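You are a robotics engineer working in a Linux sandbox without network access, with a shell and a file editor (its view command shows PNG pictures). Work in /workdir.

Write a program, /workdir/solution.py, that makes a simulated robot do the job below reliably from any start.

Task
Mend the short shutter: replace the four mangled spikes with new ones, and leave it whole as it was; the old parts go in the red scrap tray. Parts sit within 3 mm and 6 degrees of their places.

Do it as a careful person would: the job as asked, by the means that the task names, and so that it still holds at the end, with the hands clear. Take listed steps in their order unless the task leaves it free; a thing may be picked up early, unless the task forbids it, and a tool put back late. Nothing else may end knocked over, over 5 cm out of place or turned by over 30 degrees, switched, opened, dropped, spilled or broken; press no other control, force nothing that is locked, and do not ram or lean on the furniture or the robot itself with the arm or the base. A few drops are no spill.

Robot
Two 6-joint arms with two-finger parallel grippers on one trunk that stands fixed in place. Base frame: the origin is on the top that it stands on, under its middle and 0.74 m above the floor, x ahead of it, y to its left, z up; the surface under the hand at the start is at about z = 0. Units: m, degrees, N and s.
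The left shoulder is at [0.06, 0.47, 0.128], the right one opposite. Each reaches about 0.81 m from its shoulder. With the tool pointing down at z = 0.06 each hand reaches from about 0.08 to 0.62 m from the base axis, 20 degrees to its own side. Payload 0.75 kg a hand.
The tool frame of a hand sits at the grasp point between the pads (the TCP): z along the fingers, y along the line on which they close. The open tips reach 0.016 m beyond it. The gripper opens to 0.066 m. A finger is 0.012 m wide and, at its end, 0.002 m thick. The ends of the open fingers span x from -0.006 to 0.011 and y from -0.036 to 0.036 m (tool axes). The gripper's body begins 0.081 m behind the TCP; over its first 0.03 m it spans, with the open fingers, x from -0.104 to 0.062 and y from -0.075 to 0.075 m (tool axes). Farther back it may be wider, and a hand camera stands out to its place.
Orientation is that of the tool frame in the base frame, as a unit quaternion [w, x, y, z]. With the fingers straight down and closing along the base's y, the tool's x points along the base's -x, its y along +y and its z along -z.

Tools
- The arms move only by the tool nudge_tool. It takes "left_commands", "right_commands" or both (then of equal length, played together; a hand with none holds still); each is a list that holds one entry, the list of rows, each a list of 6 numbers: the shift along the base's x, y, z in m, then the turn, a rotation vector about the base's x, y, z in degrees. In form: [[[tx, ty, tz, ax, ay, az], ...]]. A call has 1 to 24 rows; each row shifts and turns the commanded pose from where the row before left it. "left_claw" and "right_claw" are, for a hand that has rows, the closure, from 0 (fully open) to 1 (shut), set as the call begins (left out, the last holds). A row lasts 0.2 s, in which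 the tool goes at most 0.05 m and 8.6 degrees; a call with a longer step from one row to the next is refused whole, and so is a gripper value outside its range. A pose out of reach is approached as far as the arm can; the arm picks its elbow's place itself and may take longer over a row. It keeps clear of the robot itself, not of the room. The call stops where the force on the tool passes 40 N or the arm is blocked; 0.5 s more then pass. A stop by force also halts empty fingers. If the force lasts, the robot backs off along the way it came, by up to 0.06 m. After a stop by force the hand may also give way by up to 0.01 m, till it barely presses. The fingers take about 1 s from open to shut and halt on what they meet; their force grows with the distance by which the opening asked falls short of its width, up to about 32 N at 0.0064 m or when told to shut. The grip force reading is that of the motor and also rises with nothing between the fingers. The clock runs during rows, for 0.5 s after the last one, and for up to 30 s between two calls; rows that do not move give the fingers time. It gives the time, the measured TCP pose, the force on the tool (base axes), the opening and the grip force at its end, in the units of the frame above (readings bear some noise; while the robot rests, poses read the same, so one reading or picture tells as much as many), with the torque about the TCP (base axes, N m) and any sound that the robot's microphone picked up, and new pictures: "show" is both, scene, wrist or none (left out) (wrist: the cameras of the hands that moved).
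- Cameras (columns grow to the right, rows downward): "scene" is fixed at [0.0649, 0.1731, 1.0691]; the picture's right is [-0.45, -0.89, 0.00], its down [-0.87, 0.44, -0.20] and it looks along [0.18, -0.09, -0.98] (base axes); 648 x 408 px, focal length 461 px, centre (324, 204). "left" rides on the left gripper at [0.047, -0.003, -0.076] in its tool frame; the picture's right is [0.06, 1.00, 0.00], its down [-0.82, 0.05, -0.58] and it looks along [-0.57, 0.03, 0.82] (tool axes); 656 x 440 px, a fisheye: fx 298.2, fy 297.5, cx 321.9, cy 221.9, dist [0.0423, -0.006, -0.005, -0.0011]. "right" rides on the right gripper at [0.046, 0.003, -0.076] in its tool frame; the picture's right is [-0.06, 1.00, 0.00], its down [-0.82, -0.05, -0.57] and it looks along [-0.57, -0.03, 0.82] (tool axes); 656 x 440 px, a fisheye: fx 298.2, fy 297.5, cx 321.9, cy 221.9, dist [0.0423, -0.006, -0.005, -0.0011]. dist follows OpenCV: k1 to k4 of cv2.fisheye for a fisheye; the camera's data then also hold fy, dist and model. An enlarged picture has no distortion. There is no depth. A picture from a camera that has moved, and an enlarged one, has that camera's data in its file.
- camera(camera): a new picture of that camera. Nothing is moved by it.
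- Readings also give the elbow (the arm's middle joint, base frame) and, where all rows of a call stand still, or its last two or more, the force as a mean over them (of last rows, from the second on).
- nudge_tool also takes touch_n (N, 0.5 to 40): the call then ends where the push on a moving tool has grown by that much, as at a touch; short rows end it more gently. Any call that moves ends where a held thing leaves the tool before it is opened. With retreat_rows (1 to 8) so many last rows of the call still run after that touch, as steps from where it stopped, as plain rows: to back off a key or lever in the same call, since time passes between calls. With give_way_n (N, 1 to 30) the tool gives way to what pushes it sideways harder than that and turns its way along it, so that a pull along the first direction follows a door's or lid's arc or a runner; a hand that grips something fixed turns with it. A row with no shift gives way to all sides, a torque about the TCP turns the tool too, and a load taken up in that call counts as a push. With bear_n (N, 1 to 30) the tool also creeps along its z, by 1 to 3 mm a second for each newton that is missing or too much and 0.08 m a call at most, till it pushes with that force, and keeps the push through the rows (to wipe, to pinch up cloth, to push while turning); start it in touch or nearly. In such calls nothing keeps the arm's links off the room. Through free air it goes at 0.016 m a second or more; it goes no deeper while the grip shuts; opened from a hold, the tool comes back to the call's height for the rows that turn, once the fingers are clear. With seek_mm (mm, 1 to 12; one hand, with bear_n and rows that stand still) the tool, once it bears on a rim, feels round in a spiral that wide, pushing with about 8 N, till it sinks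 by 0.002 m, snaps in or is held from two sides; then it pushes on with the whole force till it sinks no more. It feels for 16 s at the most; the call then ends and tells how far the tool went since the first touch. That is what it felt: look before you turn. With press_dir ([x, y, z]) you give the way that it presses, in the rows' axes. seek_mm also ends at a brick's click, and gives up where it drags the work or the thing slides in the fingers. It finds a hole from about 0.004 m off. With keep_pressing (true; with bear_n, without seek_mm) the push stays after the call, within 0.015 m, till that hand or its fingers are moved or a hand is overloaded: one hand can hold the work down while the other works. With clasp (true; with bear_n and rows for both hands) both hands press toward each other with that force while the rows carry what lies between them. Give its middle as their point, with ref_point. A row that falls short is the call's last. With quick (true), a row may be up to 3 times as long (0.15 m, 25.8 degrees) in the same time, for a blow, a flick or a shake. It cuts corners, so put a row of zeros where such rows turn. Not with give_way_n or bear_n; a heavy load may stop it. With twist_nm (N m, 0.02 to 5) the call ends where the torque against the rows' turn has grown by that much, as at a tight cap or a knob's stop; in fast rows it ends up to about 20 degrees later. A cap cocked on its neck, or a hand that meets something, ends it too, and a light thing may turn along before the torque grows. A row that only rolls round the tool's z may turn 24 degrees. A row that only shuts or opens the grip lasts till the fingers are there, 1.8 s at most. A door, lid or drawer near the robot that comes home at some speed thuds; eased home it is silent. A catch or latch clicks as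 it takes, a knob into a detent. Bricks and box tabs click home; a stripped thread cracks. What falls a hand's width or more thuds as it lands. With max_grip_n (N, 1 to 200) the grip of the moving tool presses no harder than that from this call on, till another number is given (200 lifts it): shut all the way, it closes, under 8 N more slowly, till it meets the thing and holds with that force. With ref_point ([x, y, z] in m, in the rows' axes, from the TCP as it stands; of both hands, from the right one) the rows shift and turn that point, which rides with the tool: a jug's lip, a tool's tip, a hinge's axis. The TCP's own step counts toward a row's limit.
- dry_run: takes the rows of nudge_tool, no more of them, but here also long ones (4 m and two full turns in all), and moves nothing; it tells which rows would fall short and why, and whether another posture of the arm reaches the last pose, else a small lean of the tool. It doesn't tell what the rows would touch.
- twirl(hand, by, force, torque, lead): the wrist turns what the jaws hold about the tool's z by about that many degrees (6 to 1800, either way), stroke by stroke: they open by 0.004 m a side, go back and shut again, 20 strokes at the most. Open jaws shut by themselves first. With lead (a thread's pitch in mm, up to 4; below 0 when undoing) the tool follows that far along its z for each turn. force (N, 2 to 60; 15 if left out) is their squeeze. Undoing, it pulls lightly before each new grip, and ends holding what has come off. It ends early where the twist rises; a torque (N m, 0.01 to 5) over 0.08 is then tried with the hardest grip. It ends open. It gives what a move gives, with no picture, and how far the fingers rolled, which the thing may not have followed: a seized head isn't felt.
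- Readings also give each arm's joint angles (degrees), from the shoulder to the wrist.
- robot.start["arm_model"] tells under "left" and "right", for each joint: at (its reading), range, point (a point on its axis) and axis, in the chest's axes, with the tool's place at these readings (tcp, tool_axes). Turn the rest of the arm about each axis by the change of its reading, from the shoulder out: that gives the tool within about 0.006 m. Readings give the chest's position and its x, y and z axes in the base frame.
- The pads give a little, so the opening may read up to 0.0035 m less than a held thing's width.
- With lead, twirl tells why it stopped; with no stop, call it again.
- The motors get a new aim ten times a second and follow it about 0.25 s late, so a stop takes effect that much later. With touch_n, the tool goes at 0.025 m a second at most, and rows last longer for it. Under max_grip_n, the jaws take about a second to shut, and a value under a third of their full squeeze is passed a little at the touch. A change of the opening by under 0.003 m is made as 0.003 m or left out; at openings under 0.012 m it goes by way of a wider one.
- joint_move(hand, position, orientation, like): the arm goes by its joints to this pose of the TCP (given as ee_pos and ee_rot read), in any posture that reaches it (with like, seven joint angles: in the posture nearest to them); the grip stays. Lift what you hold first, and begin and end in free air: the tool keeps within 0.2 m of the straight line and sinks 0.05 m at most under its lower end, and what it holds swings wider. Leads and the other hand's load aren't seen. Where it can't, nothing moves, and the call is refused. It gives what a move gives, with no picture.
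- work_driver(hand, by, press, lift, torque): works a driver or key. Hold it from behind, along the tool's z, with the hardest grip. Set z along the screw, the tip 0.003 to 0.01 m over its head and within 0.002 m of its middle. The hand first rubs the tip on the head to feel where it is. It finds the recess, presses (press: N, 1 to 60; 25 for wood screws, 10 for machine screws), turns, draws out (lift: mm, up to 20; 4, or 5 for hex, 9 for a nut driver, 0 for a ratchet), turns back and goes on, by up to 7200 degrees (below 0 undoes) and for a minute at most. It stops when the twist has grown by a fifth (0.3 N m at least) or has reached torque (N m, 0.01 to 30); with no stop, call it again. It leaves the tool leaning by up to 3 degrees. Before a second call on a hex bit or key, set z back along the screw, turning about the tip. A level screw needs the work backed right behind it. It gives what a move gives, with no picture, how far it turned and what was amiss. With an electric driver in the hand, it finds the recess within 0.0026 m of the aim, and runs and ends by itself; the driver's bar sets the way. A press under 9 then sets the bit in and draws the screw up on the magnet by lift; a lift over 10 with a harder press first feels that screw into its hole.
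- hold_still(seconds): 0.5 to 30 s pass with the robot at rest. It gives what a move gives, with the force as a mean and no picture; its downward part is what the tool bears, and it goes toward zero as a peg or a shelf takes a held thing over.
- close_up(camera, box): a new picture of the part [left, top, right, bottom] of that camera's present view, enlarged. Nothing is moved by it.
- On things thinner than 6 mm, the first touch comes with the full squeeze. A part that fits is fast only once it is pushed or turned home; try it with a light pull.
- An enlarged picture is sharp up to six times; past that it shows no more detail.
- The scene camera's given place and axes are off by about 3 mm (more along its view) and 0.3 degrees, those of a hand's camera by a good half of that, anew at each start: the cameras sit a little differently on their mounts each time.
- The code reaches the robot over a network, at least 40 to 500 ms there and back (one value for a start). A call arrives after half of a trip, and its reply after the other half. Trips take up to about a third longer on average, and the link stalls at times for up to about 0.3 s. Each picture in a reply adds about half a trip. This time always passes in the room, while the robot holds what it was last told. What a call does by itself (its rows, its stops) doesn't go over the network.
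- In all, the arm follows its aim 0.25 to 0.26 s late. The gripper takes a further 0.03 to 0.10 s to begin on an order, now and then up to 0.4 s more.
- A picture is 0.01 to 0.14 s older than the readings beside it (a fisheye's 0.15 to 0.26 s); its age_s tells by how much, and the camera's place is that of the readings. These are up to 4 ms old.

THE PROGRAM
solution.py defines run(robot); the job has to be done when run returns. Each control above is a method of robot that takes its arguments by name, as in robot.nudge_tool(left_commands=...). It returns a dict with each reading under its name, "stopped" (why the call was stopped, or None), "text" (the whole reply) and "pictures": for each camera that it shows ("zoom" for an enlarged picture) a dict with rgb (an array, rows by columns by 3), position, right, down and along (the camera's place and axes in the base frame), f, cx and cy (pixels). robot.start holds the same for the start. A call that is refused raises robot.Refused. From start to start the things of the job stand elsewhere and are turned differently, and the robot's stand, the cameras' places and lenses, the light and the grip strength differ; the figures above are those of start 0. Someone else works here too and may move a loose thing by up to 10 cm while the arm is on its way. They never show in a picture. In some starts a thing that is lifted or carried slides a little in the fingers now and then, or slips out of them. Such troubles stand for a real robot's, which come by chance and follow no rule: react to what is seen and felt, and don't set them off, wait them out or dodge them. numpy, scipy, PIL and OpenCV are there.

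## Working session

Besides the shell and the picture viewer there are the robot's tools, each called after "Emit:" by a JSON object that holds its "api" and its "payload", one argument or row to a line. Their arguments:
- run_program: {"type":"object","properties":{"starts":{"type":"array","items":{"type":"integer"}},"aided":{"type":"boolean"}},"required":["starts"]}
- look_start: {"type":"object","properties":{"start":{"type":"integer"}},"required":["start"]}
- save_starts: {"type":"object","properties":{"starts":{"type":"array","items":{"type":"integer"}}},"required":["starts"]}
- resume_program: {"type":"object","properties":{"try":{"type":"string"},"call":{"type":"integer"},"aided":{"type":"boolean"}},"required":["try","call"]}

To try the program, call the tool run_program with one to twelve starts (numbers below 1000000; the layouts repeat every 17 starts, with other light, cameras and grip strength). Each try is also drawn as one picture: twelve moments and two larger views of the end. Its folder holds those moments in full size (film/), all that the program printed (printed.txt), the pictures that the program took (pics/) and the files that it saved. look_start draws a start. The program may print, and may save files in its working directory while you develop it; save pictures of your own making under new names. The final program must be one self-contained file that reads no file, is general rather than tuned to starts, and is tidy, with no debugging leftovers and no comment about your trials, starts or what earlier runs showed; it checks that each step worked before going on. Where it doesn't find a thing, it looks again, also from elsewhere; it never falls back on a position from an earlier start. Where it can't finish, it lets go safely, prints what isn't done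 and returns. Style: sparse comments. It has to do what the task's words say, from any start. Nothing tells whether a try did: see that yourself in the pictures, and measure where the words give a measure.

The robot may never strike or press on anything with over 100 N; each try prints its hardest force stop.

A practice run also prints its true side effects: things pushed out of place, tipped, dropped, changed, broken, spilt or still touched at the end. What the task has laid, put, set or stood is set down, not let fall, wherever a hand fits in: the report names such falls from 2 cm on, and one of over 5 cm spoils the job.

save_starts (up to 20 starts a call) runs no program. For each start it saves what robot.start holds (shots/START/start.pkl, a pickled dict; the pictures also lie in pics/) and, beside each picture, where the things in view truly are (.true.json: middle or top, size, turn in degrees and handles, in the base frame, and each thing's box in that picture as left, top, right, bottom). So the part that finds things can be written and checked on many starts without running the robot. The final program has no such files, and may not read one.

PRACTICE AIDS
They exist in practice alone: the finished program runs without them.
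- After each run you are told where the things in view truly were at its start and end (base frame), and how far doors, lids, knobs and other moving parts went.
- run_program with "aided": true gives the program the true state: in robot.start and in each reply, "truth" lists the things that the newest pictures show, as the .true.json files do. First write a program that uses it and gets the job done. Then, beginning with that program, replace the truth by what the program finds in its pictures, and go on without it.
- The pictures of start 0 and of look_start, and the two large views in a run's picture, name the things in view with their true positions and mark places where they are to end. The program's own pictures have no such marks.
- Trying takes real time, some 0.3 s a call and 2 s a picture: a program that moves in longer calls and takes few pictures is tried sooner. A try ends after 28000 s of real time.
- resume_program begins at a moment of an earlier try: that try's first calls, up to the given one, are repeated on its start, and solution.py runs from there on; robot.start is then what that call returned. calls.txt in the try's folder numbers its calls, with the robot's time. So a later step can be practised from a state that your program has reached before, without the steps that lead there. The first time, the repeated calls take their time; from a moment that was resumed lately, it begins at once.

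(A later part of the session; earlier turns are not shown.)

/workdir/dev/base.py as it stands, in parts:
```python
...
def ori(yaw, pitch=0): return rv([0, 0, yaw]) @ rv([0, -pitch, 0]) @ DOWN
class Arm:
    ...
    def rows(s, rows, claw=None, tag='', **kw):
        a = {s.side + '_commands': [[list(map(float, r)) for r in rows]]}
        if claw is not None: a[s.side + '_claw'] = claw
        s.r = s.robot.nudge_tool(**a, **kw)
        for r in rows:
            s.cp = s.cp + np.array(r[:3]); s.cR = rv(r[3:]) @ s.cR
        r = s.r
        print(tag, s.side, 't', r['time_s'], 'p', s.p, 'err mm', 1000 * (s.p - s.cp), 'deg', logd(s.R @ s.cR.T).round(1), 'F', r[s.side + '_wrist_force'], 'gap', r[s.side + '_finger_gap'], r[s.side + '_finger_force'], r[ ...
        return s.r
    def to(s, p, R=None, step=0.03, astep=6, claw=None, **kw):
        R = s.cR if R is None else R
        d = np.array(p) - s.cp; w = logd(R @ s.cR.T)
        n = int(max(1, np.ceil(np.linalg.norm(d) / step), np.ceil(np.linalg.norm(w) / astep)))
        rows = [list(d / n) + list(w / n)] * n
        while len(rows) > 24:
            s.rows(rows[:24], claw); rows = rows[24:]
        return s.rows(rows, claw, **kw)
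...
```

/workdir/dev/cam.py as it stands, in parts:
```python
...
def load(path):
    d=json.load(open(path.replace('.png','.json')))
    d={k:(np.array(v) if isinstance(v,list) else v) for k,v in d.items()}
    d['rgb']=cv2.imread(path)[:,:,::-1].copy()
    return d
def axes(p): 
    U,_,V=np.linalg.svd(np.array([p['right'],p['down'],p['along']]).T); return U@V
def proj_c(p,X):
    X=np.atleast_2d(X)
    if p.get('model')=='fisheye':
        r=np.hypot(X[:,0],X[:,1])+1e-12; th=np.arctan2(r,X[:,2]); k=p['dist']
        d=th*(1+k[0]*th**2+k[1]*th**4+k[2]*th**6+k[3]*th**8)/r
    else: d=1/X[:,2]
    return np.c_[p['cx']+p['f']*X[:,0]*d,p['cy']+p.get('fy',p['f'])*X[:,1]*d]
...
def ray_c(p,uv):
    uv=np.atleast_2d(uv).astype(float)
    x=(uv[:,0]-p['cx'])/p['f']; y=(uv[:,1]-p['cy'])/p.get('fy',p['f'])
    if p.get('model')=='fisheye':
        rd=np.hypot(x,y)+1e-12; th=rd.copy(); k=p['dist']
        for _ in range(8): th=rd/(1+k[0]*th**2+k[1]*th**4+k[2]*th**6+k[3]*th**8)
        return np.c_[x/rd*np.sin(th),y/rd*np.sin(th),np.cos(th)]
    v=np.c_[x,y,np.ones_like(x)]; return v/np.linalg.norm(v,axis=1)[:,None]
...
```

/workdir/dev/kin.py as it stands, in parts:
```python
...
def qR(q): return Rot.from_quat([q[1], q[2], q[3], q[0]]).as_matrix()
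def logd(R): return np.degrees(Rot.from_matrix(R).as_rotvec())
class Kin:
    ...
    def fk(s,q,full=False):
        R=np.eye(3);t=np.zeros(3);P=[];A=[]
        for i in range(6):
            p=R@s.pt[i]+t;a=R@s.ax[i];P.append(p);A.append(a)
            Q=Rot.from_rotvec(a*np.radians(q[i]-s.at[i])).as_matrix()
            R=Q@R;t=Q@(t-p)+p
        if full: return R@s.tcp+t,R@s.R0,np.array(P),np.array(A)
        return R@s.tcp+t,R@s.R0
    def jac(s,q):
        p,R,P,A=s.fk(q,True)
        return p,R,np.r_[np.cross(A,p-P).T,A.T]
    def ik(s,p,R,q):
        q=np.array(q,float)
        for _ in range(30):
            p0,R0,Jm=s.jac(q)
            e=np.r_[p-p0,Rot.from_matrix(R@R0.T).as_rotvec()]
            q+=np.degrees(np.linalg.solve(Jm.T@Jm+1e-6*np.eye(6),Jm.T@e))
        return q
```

View /workdir/pics/a.png

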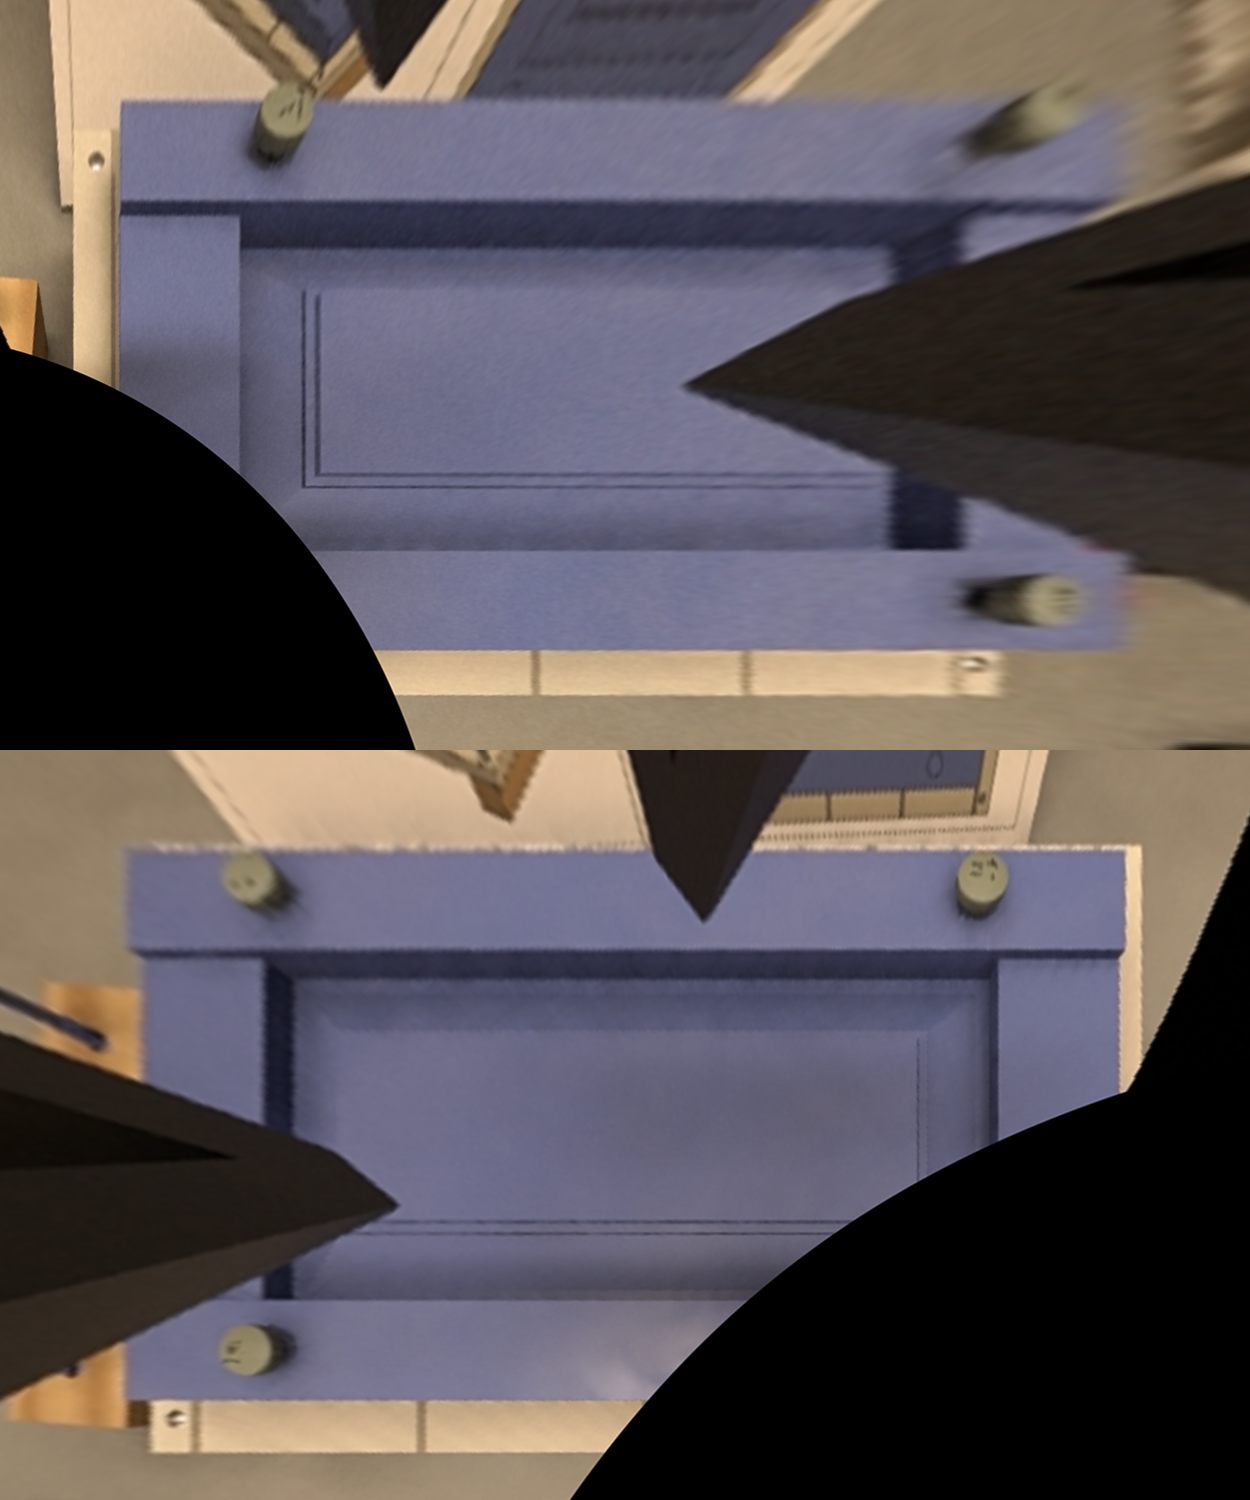

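```bash
cd /workdir/dev; cat > fit1.py <<'EOF'
from cam import *
from kin import *
from scipy.ndimage import map_coordinates
from scipy.optimize import least_squares
import sys
G0=dict(zs=0.073,xi=0.07,yi=0.15,dx=0.135,dy=0.216,zd=0.056,hx=0.11,hy=0.2)
def model(g,cam):
    """sample points, outward normals, channel, group"""
    hx,hy,zt,zs,zd=g['hx'],g['hy'],0.077,g['zs'],g['zd']
    S=[]
    for sg in(-1,1):
        S.append(((sg*hx,-hy,0),(sg*hx,hy,0),zd if sg*cam[0]>hx else zt,(sg,0,0),0))
        if sg*cam[1]>hy: S.append(((-hx,sg*hy,0),(hx,sg*hy,0),zd,(0,sg,0),0))
        else:
            S.append(((-g['xi'],sg*hy,0),(g['xi'],sg*hy,0),zs,(0,sg,0),0))
            for s2 in(-1,1): S.append(((s2*g['xi'],sg*hy,0),(s2*hx,sg*hy,0),zt,(0,sg,0),0))
        S.append(((sg*g['xi'],-g['yi'],0),(sg*g['xi'],g['yi'],0),zt,(-sg,0,0),1))
        S.append(((-g['xi'],sg*g['yi'],0),(g['xi'],sg*g['yi'],0),zs,(0,-sg,0),1))
        S.append(((sg*g['dx'],-g['dy'],0),(sg*g['dx'],g['dy'],0),zd,(sg,0,0),2))
        S.append(((-g['dx'],sg*g['dy'],0),(g['dx'],sg*g['dy'],0),zd,(0,sg,0),2))
    P=[];N=[];C=[]
    for a,b,z,n,ch in S:
        a=np.array(a,float);b=np.array(b,float);L=np.linalg.norm(b-a)
        k=int(round(L/0.04))*10
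        t=(np.arange(k)+0.5)/k
        p=a+t[:,None]*(b-a);p[:,2]=z
        P.append(p);N.append(np.tile(n,(k,1)));C.append(np.full(k,ch))
    return np.vstack(P),np.vstack(N).astype(float),np.concatenate(C)
def hidden(P,cam,g,m=0.002):
    h=np.zeros(len(P),bool)
    for lo,hi in[((-g['hx'],-g['hy'],.056),(g['hx'],g['hy'],.077))]:
        d=cam-P; t0=(np.array(lo)-m-P)/d; t1=(np.array(hi)+m-P)/d
        a=np.minimum(t0,t1).max(1);b=np.maximum(t0,t1).min(1); h|=(a<b)&(b>0)
    return h
def chans(rgb):
    F=cv2.GaussianBlur(rgb.astype(np.float32),(0,0),0.7)
    return F
def measure(p,F,pos,R,g,rad):
    P,N,C=model(g,pos); idx=np.arange(len(P))
    keep=~((C==2)&hidden(P,pos,g))
    pr=lambda P: proj_c(p,(P-pos)@R)
    T=np.cross(N,[0,0,1]);u=pr(P);t=pr(P+1e-4*T)-u;t/=np.linalg.norm(t,axis=1)[:,None];n=np.c_[t[:,1],-t[:,0]]
    n*=np.sign(((pr(P+1e-4*N)-u)*n).sum(1))[:,None]
    k=4;s=np.arange(-rad-k/2,rad+k/2+.01,0.5)
    S=u[:,None]+s[None,:,None]*n[:,None]
    f=np.mean([np.stack([map_coordinates(F[...,c],[(S+o*t[:,None])[...,1],(S+o*t[:,None])[...,0]],order=1,cval=0) for c in range(3)],-1) for o in(-1.5,0,1.5)],0)
    lum=f.mean(2); blue=(f[...,2]-0.5*(f[...,0]+f[...,1]))/(f.sum(2)+12); val=f.max(2)
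    sig=np.where((C==0)[:,None],f[...,0]-f[...,2],-lum)
    d=sig[:,k+1:sig.shape[1]-k+1]-sig[:,k-1:-k-1]
    bi,bo=blue[:,:-2*k],blue[:,2*k:];vi,vo=val[:,:-2*k],val[:,2*k:]
    ok=np.where((C==0)[:,None],(bi>0.02)&(bo<-0.01)&(vo>80),np.where((C==1)[:,None],(bi>0.03)&(bo>0.03),(bi<-0.02)&(bo<-0.02)&(vi>130)&(vo>65)))
    d2=np.where(ok,d,0);i=d2.argmax(1);st=d2.max(1)
    good=keep&(st>np.array([4,1.5,3])[C])&(i>0)&(i<d.shape[1]-1);i=np.clip(i,1,d.shape[1]-2);a=np.arange(len(i))
    good&=(d[a,i]>=d[a,i-1])&(d[a,i]>=d[a,i+1])
    den=d[a,i-1]-2*d[a,i]+d[a,i+1];off=np.clip(0.5*(d[a,i-1]-d[a,i+1])/np.where(den<0,den,-1e9),-1,1)
    m=u+(s[i+k]+0.5*off)[:,None]*n
    return idx[good],m[good],n[good],P[good],C[good]
def fit(p,pos0,R0,g,rads=(12,6,3),prior=(0.01,0.03)):
    F=chans(p['rgb']);x=np.zeros(6)
    pose=lambda x:(pos0+x[:3],Rot.from_rotvec(x[3:]).as_matrix()@R0)
    for rad in rads:
        idx,m,n,P,C=measure(p,F,*pose(x),g,rad)
        def res(x):
            pos,R=pose(x);return np.r_[((proj_c(p,(P-pos)@R)-m)*n).sum(1),x[:3]/prior[0],x[3:]/prior[1]]
        sol=least_squares(res,x,loss='soft_l1' if rad>6 else 'cauchy',f_scale=max(0.5,rad/10),x_scale=[.001]*3+[.01]*3);x=sol.x
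    return (*pose(x),res(x)[:-6],(idx,m,n,P,C),np.sqrt(np.diag(np.linalg.inv(sol.jac.T@sol.jac))))
def data():
    D=[]
    for run,c in [('005_start0',[0.348,0.1,0]),('005_start11',[0.348,0.0,0])]:
        st,log=pickle.load(open(f'../runs/{run}/calib.pkl','rb'))
        for k,e in enumerate(log):
            side=e['side'];r=e['r'];K=Kin(st,side);p=r['pictures'][side]
            tp,tR=np.array(r[side+'_ee_pos']),qR(r[side+'_ee_rot'])
            q=np.array(r[side+'_joint angles'])[J]
            D.append(dict(run=run,k=k,side=side,K=K,p=p,q=q,c=np.array(c),tp=tp,tR=tR,F=r[side+'_wrist_force']))
    return D
def camjac(d):
    _,_,P,A=d['K'].fk(d['q'],True)
    return np.r_[np.cross(A,d['p']['position']-P).T,A.T]
if __name__=='__main__':
    np.set_printoptions(precision=2, suppress=True, linewidth=160)
    D=data();out=pickle.load(open('fit0.pkl','rb'));g=dict(G0)
    for key in sorted(set((d['run'],d['side']) for d in D)):
        E=[d for d in D if (d['run'],d['side'])==key]
        A=np.vstack([camjac(d)/np.maximum(out[d['run'],d['k']][1],[.002]*3+[.005]*3)[:,None] for d in E]);b=np.concatenate([out[d['run'],d['k']][0]/np.maximum(out[d['run'],d['k']][1],[.002]*3+[.005]*3) for d in E])
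        dq=least_squares(lambda x:A@x-b,np.zeros(6),loss='cauchy').x;print(key,np.degrees(dq))
        for d in E:
            x=camjac(d)@dq;d['pos']=d['p']['position']+x[:3]-d['c'];d['R']=Rot.from_rotvec(x[3:]).as_matrix()@axes(d['p'])
    for it in range(3):
        for d in D: d['pos'],d['R'],d['res'],d['m'],d['sd']=fit(d['p'],d['pos'],d['R'],g,(14,8,4) if it==0 else (5,3))
        keys=['zs','xi','yi','dx','dy'];H=np.zeros((5,5));B=np.zeros(5)
        for d in D:
            idx,m,n,P,C=d['m']
            def res(x):
                gg=dict(g);[gg.__setitem__(k,g[k]+v) for k,v in zip(keys,x[6:])]
                Pn=model(gg,d['pos'])[0]
                if len(Pn)<=idx.max() or abs(Pn[idx]-P).max()>0.002: return None
                return ((proj_c(d['p'],(Pn[idx]-d['pos']-x[:3])@(Rot.from_rotvec(x[3:6]).as_matrix()@d['R']))-m)*n).sum(1)
            r=res(np.zeros(11))
            if r is None: continue
            Jm=np.array([(res(np.eye(11)[i]*1e-6)-r)/1e-6 for i in range(11)]).T;w=1/(1+(r/0.7)**2)
            Hh=Jm.T@(Jm*w[:,None])+np.diag([1e4]*3+[1e3]*3+[0]*5);bb=Jm.T@(w*r);Sx=Hh[6:,:6]@np.linalg.inv(Hh[:6,:6])
            H+=Hh[6:,6:]-Sx@Hh[:6,6:];B+=bb[6:]-Sx@bb[:6]
        for k,v in zip(keys,-np.linalg.solve(H,B)): g[k]+=v
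        print({k:round(float(v),5) for k,v in g.items()},np.median([np.median(abs(d['res'])) for d in D]))
    print(np.median([d['sd'] for d in D],0)*np.r_[[1000]*3,[57.3]*3],np.max([d['sd'] for d in D],0)*np.r_[[1000]*3,[57.3]*3])
    pickle.dump(([{k:v for k,v in d.items() if k not in('p','K')} for d in D],g),open('fit1.pkl','wb'))
    ims=[]
    for d in D[::15]:
        im=d['p']['rgb'].copy()
        for u,r in zip(d['m'][1],d['res']): cv2.circle(im,(int(u[0]+.5),int(u[1]+.5)),1,(0,255,0) if abs(r)<0.6 else (255,0,0),-1)
        ims.append(im)
    cv2.imwrite('../pics/a.png',np.vstack([np.hstack(ims[i:i+2]) for i in(0,2,4)])[:,:,::-1])
EOF
time python3 fit1.py
```

```text
('005_start0', 'left') [-1.16 -0.4  -0.03  2.87  0.61 -0.77]
('005_start0', 'right') [-0.95 -0.65  0.35  3.24 -0.51 -3.04]
('005_start11', 'left') [ 0.14  1.05 -2.21 -1.31  3.7  -4.78]
('005_start11', 'right') [ 0.02 -0.97  0.98  0.7  -1.08  1.78]
{'zs': 0.07279, 'xi': 0.0701, 'yi': 0.15017, 'dx': 0.13511, 'dy': 0.21816, 'zd': 0.056, 'hx': 0.11, 'hy': 0.2} 0.09958719989957224
{'zs': 0.07278, 'xi': 0.07011, 'yi': 0.15019, 'dx': 0.13511, 'dy': 0.21976, 'zd': 0.056, 'hx': 0.11, 'hy': 0.2} 0.08437842764416231
{'zs': 0.07276, 'xi': 0.07011, 'yi': 0.15019, 'dx': 0.13511, 'dy': 0.21999, 'zd': 0.056, 'hx': 0.11, 'hy': 0.2} 0.08353162199728628
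[0.38 0.52 0.34 0.08 0.09 0.06] [0.99 1.57 1.09 0.21 0.24 0.2 ]
real	0m16.627s
user	0m16.029s
sys	0m0.760s
```

View /workdir/pics/a.png

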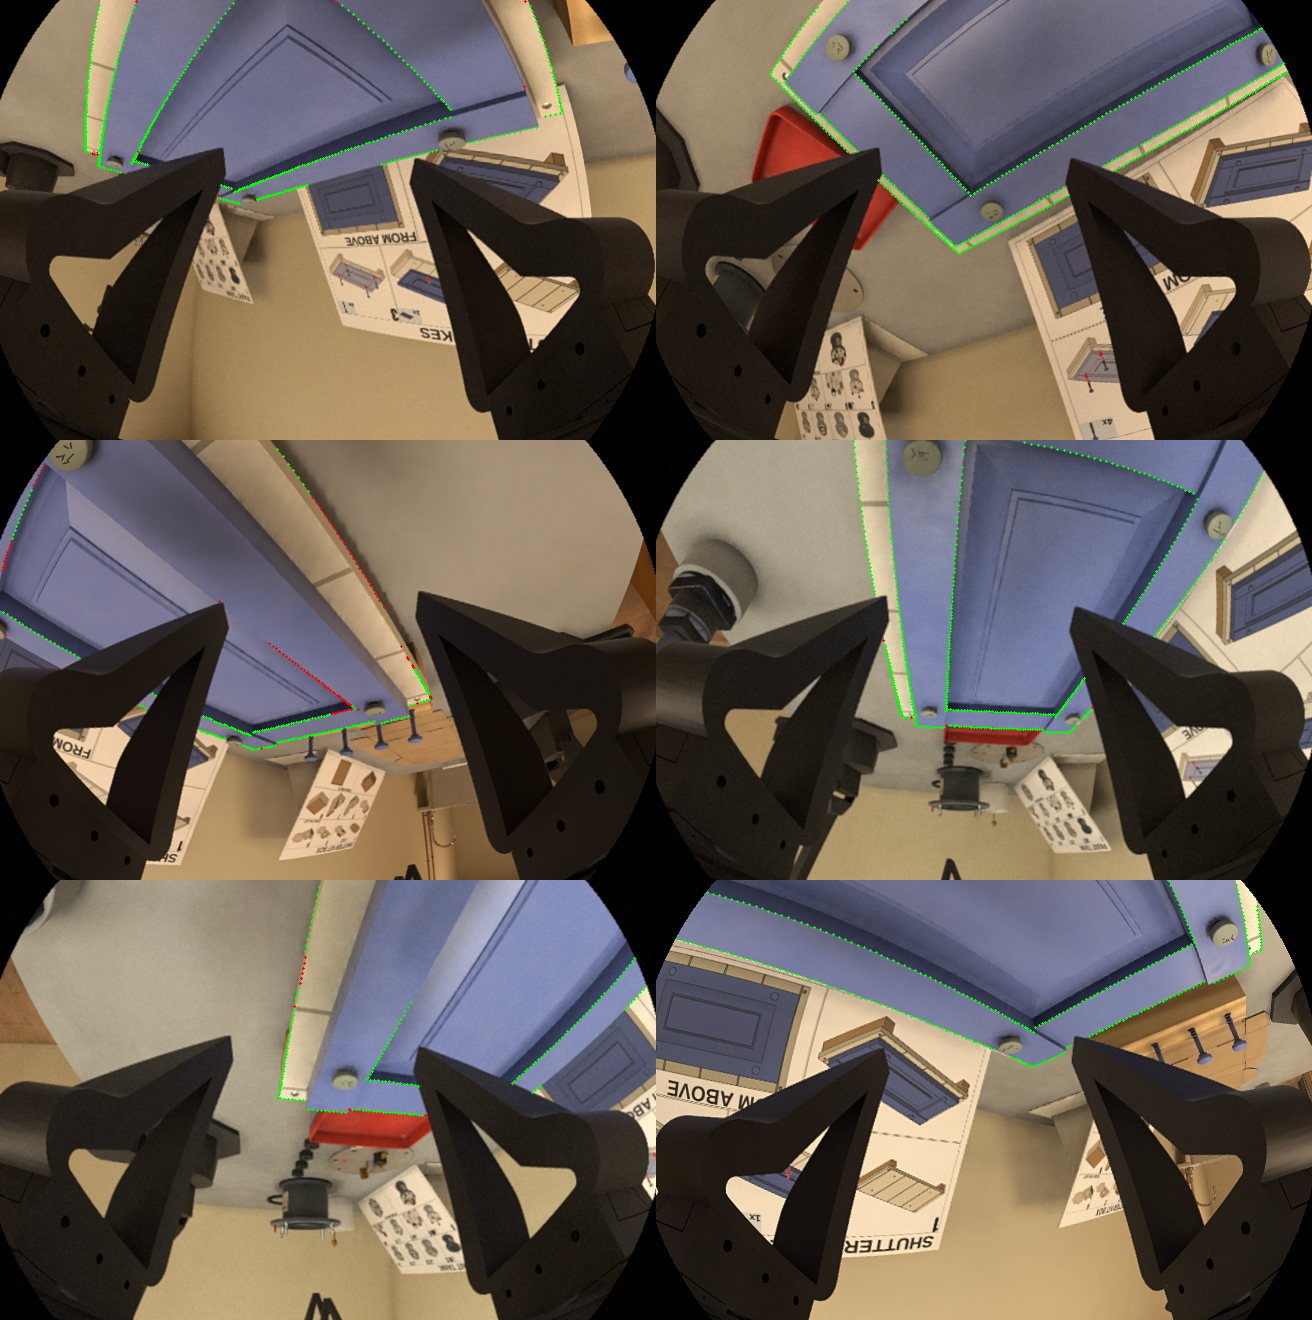

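```bash
cd /workdir/dev; cat > fit2.py <<'EOF'
from fit1 import *
np.set_printoptions(precision=2, suppress=True, linewidth=170)
D=data();Fs,g=pickle.load(open('fit1.pkl','rb'))
for d,f in zip(D,Fs): d.update(f)
def skew(v): return np.array([[0,-v[2],v[1]],[v[2],0,-v[0]],[-v[1],v[0],0]])
def feats(d,prev):
    tp,tR,P,A=d['K'].fk(d['q'],True);Jc=camjac(d)
    # gravity torque about each joint from point masses
    M=[((P[1]+P[2])/2,1.0,1),((P[2]+P[4])/2,0.9,2),(P[4],0.4,3),(tp-0.12*tR[:,2],0.9,5)]
    tau=np.array([sum(m*np.cross(x-P[j],[0,0,-9.81])@A[j] for x,m,l in M if l>=j) for j in range(6)])
    mount=np.block([[tR,np.zeros((3,3))],[np.zeros((3,3)),tR]])
    base=np.block([[np.eye(3),-skew(d['p']['position']-P[1])],[np.zeros((3,3)),np.eye(3)]])
    sg=np.tanh((d['q']-prev)/2)
    return dict(off=(Jc,[.05]*6),mount=(mount,[.002]*3+[.003]*3),grav=(Jc*tau,[.005]*3+[.02]*3),back=(Jc*sg,[.01]*6),base=(base,[.003]*3+[.01]*3),scale=(Jc*np.radians(d['q']-[0,0,90,0,70,0]),[.02]*6))
for key in sorted(set((d['run'],d['side']) for d in D)):
    E=[d for d in D if (d['run'],d['side'])==key];prev=E[0]['q'];print(key)
    for d in E:
        d['f']=feats(d,prev);prev=d['q']
        d['y']=np.r_[d['pos']+d['c']-d['p']['position'],Rot.from_matrix(d['R']@axes(d['p']).T).as_rotvec()]
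    E=[d for d in E if np.mean(abs(d['res'])<0.6)>0.85]
    for use in (['off'],['off','mount'],['off','mount','grav'],['off','mount','back'],['off','mount','grav','back'],['off','mount','grav','back','base','scale']):
        W=np.array([1000]*3+[200]*3)
        A=np.vstack([np.hstack([d['f'][u][0] for u in use])*W[:,None] for d in E]);b=np.concatenate([d['y']*W for d in E]);pr=np.concatenate([E[0]['f'][u][1] for u in use])
        x=np.linalg.solve(A.T@A+np.diag(1/pr**2),A.T@b);r=((b-A@x).reshape(-1,6)/W)*np.r_[[1000]*3,[57.3]*3]
        print('  ',len(E),'+'.join(use),r.std(0))
        if use==['off','mount','grav','back']: print('       off',np.degrees(x[:6]),'mount',x[6:9]*1000,np.degrees(x[9:12]),'\n       grav',np.degrees(x[12:18]),'back',np.degrees(x[18:24]))
EOF
python3 fit2.py
```

```text
('005_start0', 'left')
   21 off [1.06 0.9  0.89 0.09 0.1  0.19]
   21 off+mount [0.64 0.41 0.56 0.08 0.08 0.1 ]
   21 off+mount+grav [0.66 0.44 0.43 0.08 0.08 0.08]
   21 off+mount+back [0.59 0.41 0.55 0.07 0.08 0.1 ]
   21 off+mount+grav+back [0.61 0.43 0.43 0.08 0.08 0.09]
       off [-1.06 -0.41 -0.14  2.98  0.1  -0.83] mount [-0.16  1.89 -3.29] [-0.09  0.04 -0.01] 
       grav [ 0.    0.02  0.1  -0.53 -0.06 -0.  ] back [ 0.03 -0.02 -0.02 -0.    0.   -0.02]
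   21 off+mount+grav+back+base+scale [0.24 0.36 0.19 0.07 0.05 0.06]
('005_start0', 'right')
   20 off [0.63 1.36 0.7  0.08 0.07 0.11]
   20 off+mount [0.66 1.26 0.68 0.08 0.08 0.1 ]
   20 off+mount+grav [0.69 1.19 0.47 0.09 0.08 0.09]
   20 off+mount+back [0.67 1.25 0.64 0.08 0.08 0.09]
   20 off+mount+grav+back [0.66 1.18 0.43 0.09 0.08 0.08]
       off [-1.05 -1.14  2.07  3.03 -0.57 -3.01] mount [ 0.26  1.11 -0.25] [-0.09 -0.05 -0.02] 
       grav [ 0.    0.05 -0.31  0.14  0.2  -0.  ] back [ 0.02 -0.04  0.01  0.03  0.01  0.06]
   20 off+mount+grav+back+base+scale [0.35 1.01 0.25 0.1  0.07 0.06]
('005_start11', 'left')
   21 off [1.27 1.16 0.72 0.15 0.11 0.16]
   21 off+mount [0.58 1.02 0.76 0.09 0.07 0.13]
   21 off+mount+grav [0.55 1.05 0.63 0.1  0.07 0.13]
   21 off+mount+back [0.61 0.97 0.7  0.1  0.07 0.13]
   21 off+mount+grav+back [0.6  0.97 0.59 0.11 0.07 0.13]
       off [ 0.31  0.93 -1.15 -1.83  2.72 -4.48] mount [ 0.55  1.92 -3.19] [0.19 0.05 0.01] 
       grav [ 0.   -0.03  0.04  0.14 -0.08  0.  ] back [-0.02  0.05  0.08 -0.03  0.02 -0.03]
   21 off+mount+grav+back+base+scale [0.48 0.41 0.49 0.08 0.06 0.12]
('005_start11', 'right')
   22 off [0.67 1.26 1.25 0.13 0.11 0.14]
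   22 off+mount [0.36 0.82 0.85 0.11 0.07 0.07]
   22 off+mount+grav [0.38 0.89 0.65 0.12 0.07 0.08]
   22 off+mount+back [0.37 0.78 0.84 0.12 0.06 0.07]
   22 off+mount+grav+back [0.38 0.85 0.65 0.13 0.07 0.07]
       off [ 0.11 -0.8   1.39  0.52 -0.79  1.9 ] mount [ 3.16  0.32 -0.69] [-0.05 -0.16  0.01] 
       grav [ 0.    0.02 -0.19 -0.03  0.04 -0.  ] back [ 0.01 -0.02 -0.01  0.07  0.03  0.04]
   22 off+mount+grav+back+base+scale [0.23 0.37 0.26 0.06 0.06 0.06]
```

```bash
cd /workdir/dev; cat > fr.py <<'EOF'
from kin import *
np.set_printoptions(precision=2, suppress=True, linewidth=170)
for run in ['005_start0','005_start11']:
  st,log=pickle.load(open(f'../runs/{run}/calib.pkl','rb'))
  for side in ['left','right']:
    K=Kin(st,side);prev=None;A=[];b=[]
    for e in log:
        if e['side']!=side: continue
        r=e['r'];q=np.array(r[side+'_joint angles'])[J]
        qm=K.ik(np.array(r[side+'_ee_pos']),qR(r[side+'_ee_rot']),q);qc=K.ik(e['cp'],e['cR'],q)
        if prev is not None:
            p,R,Jm=K.jac(qm);Ji=np.degrees(np.linalg.inv(Jm))
            # direction at the end of the straight path
            d=np.r_[e['cp']-prev[0],np.radians(logd(e['cR']@prev[1].T))];v=Ji@d
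            A.append(np.hstack([Ji[:,:3]*1e-3,Ji[:,3:]@R*np.pi/180,np.diag(np.tanh(v/3)),np.eye(6)]));b.append(qc-qm)
        prev=(e['cp'],e['cR'])
    A=np.vstack(A);b=np.concatenate(b);x=np.linalg.solve(A.T@A+np.eye(18)*0.01,A.T@b)
    print(run,side,'p0',x[:3],'R0',x[3:6],'dead',x[6:12],'bias',x[12:],'res',(b-A@x).reshape(-1,6).std(0))
    if run=='005_start11' and side=='left': print((b-A@x).reshape(-1,6))
EOF
python3 fr.py
```

```text
005_start0 left p0 [ 0.08  0.7  -0.53] R0 [-0.37  0.7   0.04] dead [0.08 0.78 0.47 0.05 0.31 0.19] bias [-0.09 -0.75 -0.3   0.06 -0.32 -0.03] res [0.17 0.54 0.39 0.18 0.33 0.25]
005_start0 right p0 [  1.39  -0.96 -10.62] R0 [0.15 1.1  0.01] dead [0.16 1.1  0.66 0.1  0.31 0.08] bias [ 0.25 -1.76 -0.8   0.21  0.46  0.02] res [0.16 0.59 0.44 0.26 0.28 0.25]
005_start11 left p0 [-0.75  2.12 -5.21] R0 [-1.05  0.83  0.08] dead [ 0.09  0.91  0.53  0.07  0.26 -0.01] bias [-0.03 -0.75 -1.06  0.46  0.   -0.11] res [0.12 0.58 0.41 0.22 0.22 0.27]
[[ 0.07  0.69 -0.2  -0.09  0.02 -0.13]
 [ 0.17  0.38 -0.13  0.12  0.11  0.07]
 [-0.02  0.05 -0.2   0.35 -0.04 -0.68]
 [ 0.03  0.06 -0.01 -0.07  0.02  0.42]
 [-0.09 -1.45  0.23  0.17 -0.18 -0.25]
 [-0.07  0.21 -0.81  0.19  0.39  0.17]
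 [ 0.27 -0.8  -0.05 -0.1   0.25  0.08]
 [ 0.12  0.92 -0.07  0.21 -0.49 -0.29]
 [-0.08  0.78 -1.01  0.06  0.26 -0.16]
 [-0.07 -0.32  0.3  -0.09 -0.29 -0.15]
 [ 0.07  0.53 -0.   -0.31 -0.12  0.39]
 [ 0.15  0.49  0.43 -0.26 -0.05  0.14]
 [-0.03  0.06 -0.05 -0.06  0.04  0.24]
 [ 0.07  0.07  0.32 -0.17  0.12  0.06]
 [-0.14  0.23 -0.35  0.21 -0.07 -0.23]
 [-0.28 -0.08 -0.33  0.29  0.08 -0.36]
 [ 0.09 -0.76  0.05 -0.21  0.33  0.2 ]
 [-0.   -1.01  0.62 -0.45 -0.41  0.34]
 [-0.17  0.09  0.24  0.27  0.02 -0.19]
 [ 0.01 -0.06  0.65 -0.21 -0.19  0.18]
 [-0.11 -0.08  0.36  0.14  0.21  0.17]]
005_start11 right p0 [ 0.41  3.05 -8.61] R0 [ 1.02  0.43 -0.04] dead [0.13 0.8  0.46 0.13 0.38 0.2 ] bias [-0.14 -1.19 -0.15 -0.05 -0.16 -0.02] res [0.12 0.57 0.32 0.2  0.23 0.28]
```

```bash
cd /workdir; cat dev/base.py dev/kin.py | sed "s/^        print(tag/        0 and print(tag/" > solution.py; cat >> solution.py <<'EOF'
def run(robot):
    rng = np.random.default_rng(1)
    log = []
    L = Arm(robot, 'left'); K = Kin(robot.start, 'left')
    for p, R in (([0.26, 0.24, 0.19], ori(-50, 15)), ([0.42, -0.03, 0.18], ori(-55, 35))):
        L.to(p, R)
        q = K.ik(L.cp, L.cR, np.array(L.r['left_joint angles'])[J])
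        for step, n in ((0.15, 20), (0.5, 8)):
            for sg, m in ((1, n), (-1, int(1.5 * n)), (1, n)):
                for i in range(m):
                    q = q + sg * step * np.array([0.5, 1, -1, 1, 1, 1])
                    pp, RR = K.fk(q)
                    r = L.rows([list(pp - L.cp) + list(logd(RR @ L.cR.T))])
                    if i % 8 == 7:
                        log.append(dict(r=r, q=q.copy()))
                        r = L.rows([[0] * 6] * 3)
                    log.append(dict(r=r, q=q.copy()))
    pickle.dump((robot.start, log), open('steps.pkl', 'wb'))
EOF
```

```text
(no output)
```

Emit:
{"api": "run_program", "payload": {
  "starts": [0]
}}

```text
start 0: the program ran to its end; ended at 194 s after 218 calls; force stops 0; side effects: none; picture: runs/006_start0/film.png
truly, at the start (base frame, m): short shutter middle [0.348, 0.1, 0.067], turned -90.0 degrees; blue spike middle [0.252, 0.382, 0.045], turned -94.0 degrees; blue spike middle [0.301, 0.378, 0.045], turned -94.0 degrees; blue spike middle [0.353, 0.374, 0.045], turned -94.0 degrees; blue spike middle [0.407, 0.37, 0.045], turned -94.0 degrees; mangled spike middle [0.258, 0.24, 0.046], turned -90.0 degrees; mangled spike middle [0.438, 0.24, 0.046], turned -90.0 degrees; mangled spike middle [0.258, -0.04, 0.046], turned -90.0 degrees; mangled spike middle [0.438, -0.04, 0.046], turned -90.0 degrees; spike tray top [0.325, -0.214, 0.004], turned -78.0 degrees; tank cover middle [0.433, -0.425, 0.02], turned -90.0 degrees; thumb nut middle [0.288, -0.452, 0.008], turned -90.0 degrees; thumb nut middle [0.288, -0.51, 0.008], turned -90.0 degrees; thumb nut middle [0.288, -0.394, 0.008], turned -90.0 degrees; paint tank middle [0.328, -0.645, 0.071], turned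 -90.0 degrees; thumb nut middle [0.288, -0.336, 0.008], turned -90.0 degrees
truly, at the end (base frame, m): short shutter middle [0.348, 0.1, 0.067], turned -90.0 degrees; blue spike middle [0.252, 0.382, 0.045], turned -94.0 degrees; blue spike middle [0.301, 0.378, 0.045], turned -94.0 degrees; blue spike middle [0.353, 0.374, 0.045], turned -94.0 degrees; blue spike middle [0.407, 0.37, 0.045], turned -94.0 degrees; mangled spike middle [0.258, 0.24, 0.046], turned -90.0 degrees; mangled spike middle [0.438, 0.24, 0.046], turned -90.0 degrees; mangled spike middle [0.258, -0.04, 0.046], turned -90.0 degrees; mangled spike middle [0.438, -0.04, 0.046], turned -90.0 degrees; spike tray top [0.325, -0.214, 0.004], turned -78.0 degrees; tank cover middle [0.433, -0.425, 0.02], turned -90.0 degrees; thumb nut middle [0.288, -0.452, 0.008], turned -90.0 degrees; thumb nut middle [0.288, -0.51, 0.008], turned -90.0 degrees; thumb nut middle [0.288, -0.394, 0.008], turned -90.0 degrees; red scrap tray middle [0.325, -0.214, 0.014], turned -78.0 degrees; paint tank middle [0.328, -0.645, 0.071], turned -90.0 degrees
```

```bash
cd /workdir/dev; python3 -c "import matplotlib; print(matplotlib.__version__)"; cat > st.py <<'EOF'
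from kin import *
import cv2
st,log=pickle.load(open('../runs/006_start0/steps.pkl','rb'));K=Kin(st,'left')
qc=np.array([e['q'] for e in log]);qm=np.array([np.array(e['r']['left_joint angles'])[J] for e in log])
qm=np.array([K.ik(np.array(e['r']['left_ee_pos']),qR(e['r']['left_ee_rot']),q) for e,q in zip(log,qm)])
n=len(log)//2
im=np.full((900,1400,3),255,np.uint8)
for h in range(2):
  for j in range(6):
    a=qc[h*n:(h+1)*n,j];b=qm[h*n:(h+1)*n,j];o=a[0]
    pt=lambda i,v:(int(h*700+10+i*6.2),int(j*150+75-(v-o)*(18)*(-1 if j==2 else 1)+15))
    for i in range(n):
        cv2.circle(im,pt(i,a[i]),1,(0,0,255),-1);cv2.circle(im,pt(i,b[i]),2,(0,0,0),-1)
cv2.imwrite('../pics/a.png',im)
EOF
python3 st.py
```

```text
Traceback (most recent call last):
  File "<string>", line 1, in <module>
    import matplotlib; print(matplotlib.__version__)
    ^^^^^^^^^^^^^^^^^
ModuleNotFoundError: No module named 'matplotlib'
```

View /workdir/pics/a.png

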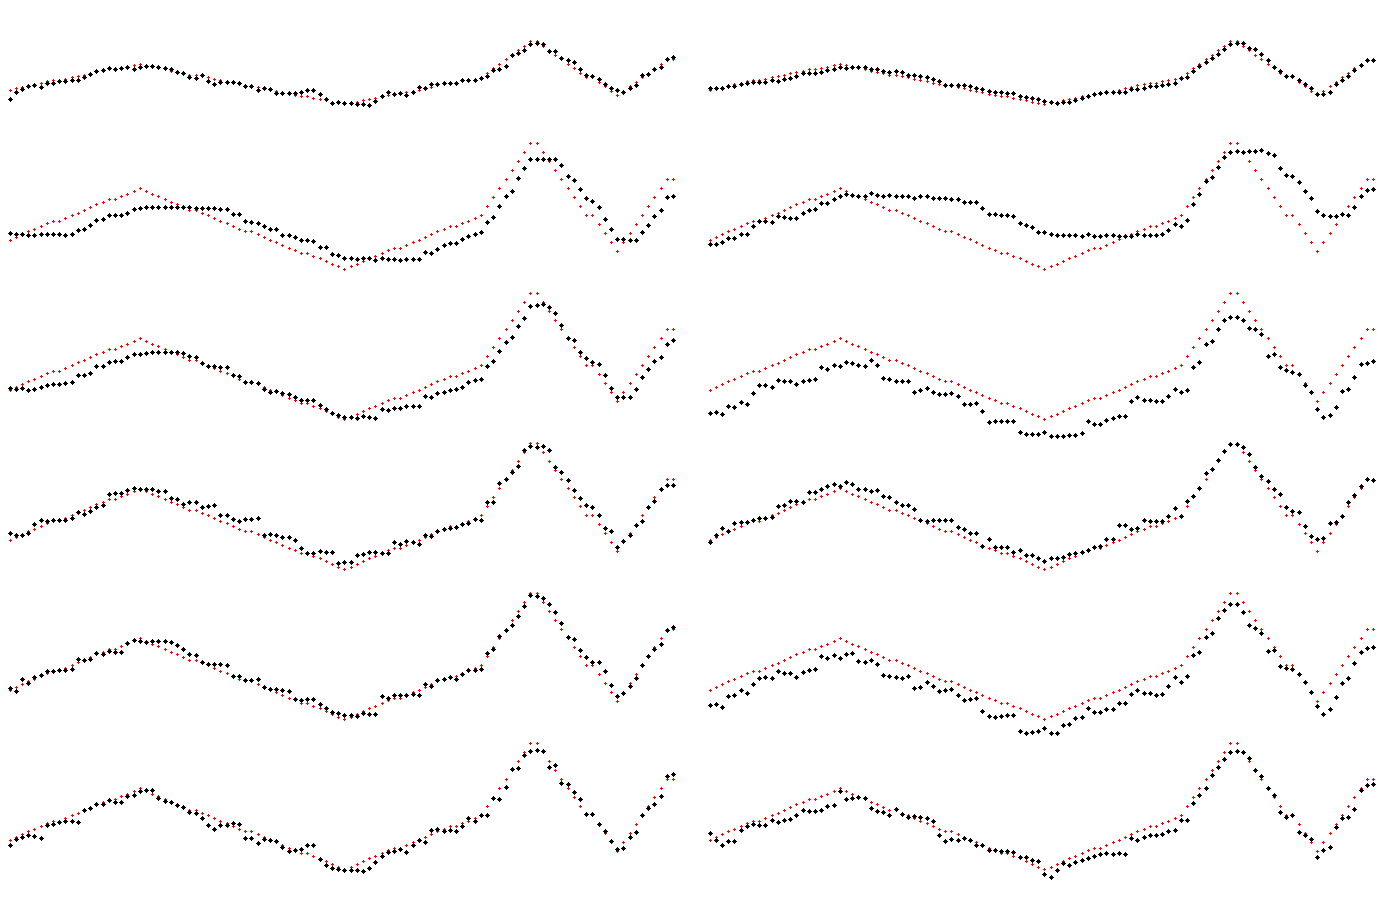

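```bash
cd /workdir/dev; cat > fing.py <<'EOF'
from cam import *
from kin import *
from scipy.ndimage import map_coordinates
from scipy.optimize import least_squares
np.set_printoptions(precision=2, suppress=True, linewidth=170)
# rough corners from one picture
st=pickle.load(open('../shots/0/start.pkl','rb'));K=Kin(st,'left');p=st['pictures']['left']
def mount(st,side):
    K=Kin(st,side);p=st['pictures'][side];return K.R0.T@(p['position']-K.tcp),K.R0.T@axes(p)
t,R=mount(st,'left');print(t*1000)
for u,y in(((222.5,147.5),-.033),((225.5,173),-.033),((415,158),.033),((410,183),.033),((170,345),-.033),((460,345),.033)):
    d=R@ray_c(p,[u])[0];print(u,1000*(t+d*(y-t[1])/d[1]))
M=np.array([mount(pickle.load(open(f'../shots/{s}/start.pkl','rb')),'left')[0] for s in range(17)]);print(M.mean(0)*1000,M.std(0)*1000)
print([(pickle.load(open(f'../shots/{s}/start.pkl','rb'))['pictures']['left']['f']) for s in range(17)])
ims=[]
for s in (0,3,9):
    st=pickle.load(open(f'../shots/{s}/start.pkl','rb'))
    ims.append(cv2.resize((255*(st['pictures']['left']['rgb'][135:235,170:470]/255)**0.6).astype(np.uint8),None,fx=4,fy=4,interpolation=cv2.INTER_CUBIC))
cv2.imwrite('../pics/a.png',np.vstack(ims)[:,:,::-1])
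EOF
python3 fing.py
```

```text
[ 45.2   -2.51 -75.34]
(222.5, 147.5) [  9.92 -33.    14.31]
(225.5, 173) [  0.36 -33.    14.71]
(415, 158) [ 7.18 33.   21.13]
(410, 183) [-2.68 33.   20.5 ]
(170, 345) [-12.57 -33.   -43.9 ]
(460, 345) [-11.53  33.   -41.77]
[ 46.25  -2.59 -75.5 ] [1.36 1.23 0.17]
[298.2, 298.2, 298.2, 298.2, 298.2, 298.2, 298.2, 298.2, 298.2, 298.2, 298.2, 298.2, 298.2, 298.2, 298.2, 298.2, 298.2]
```

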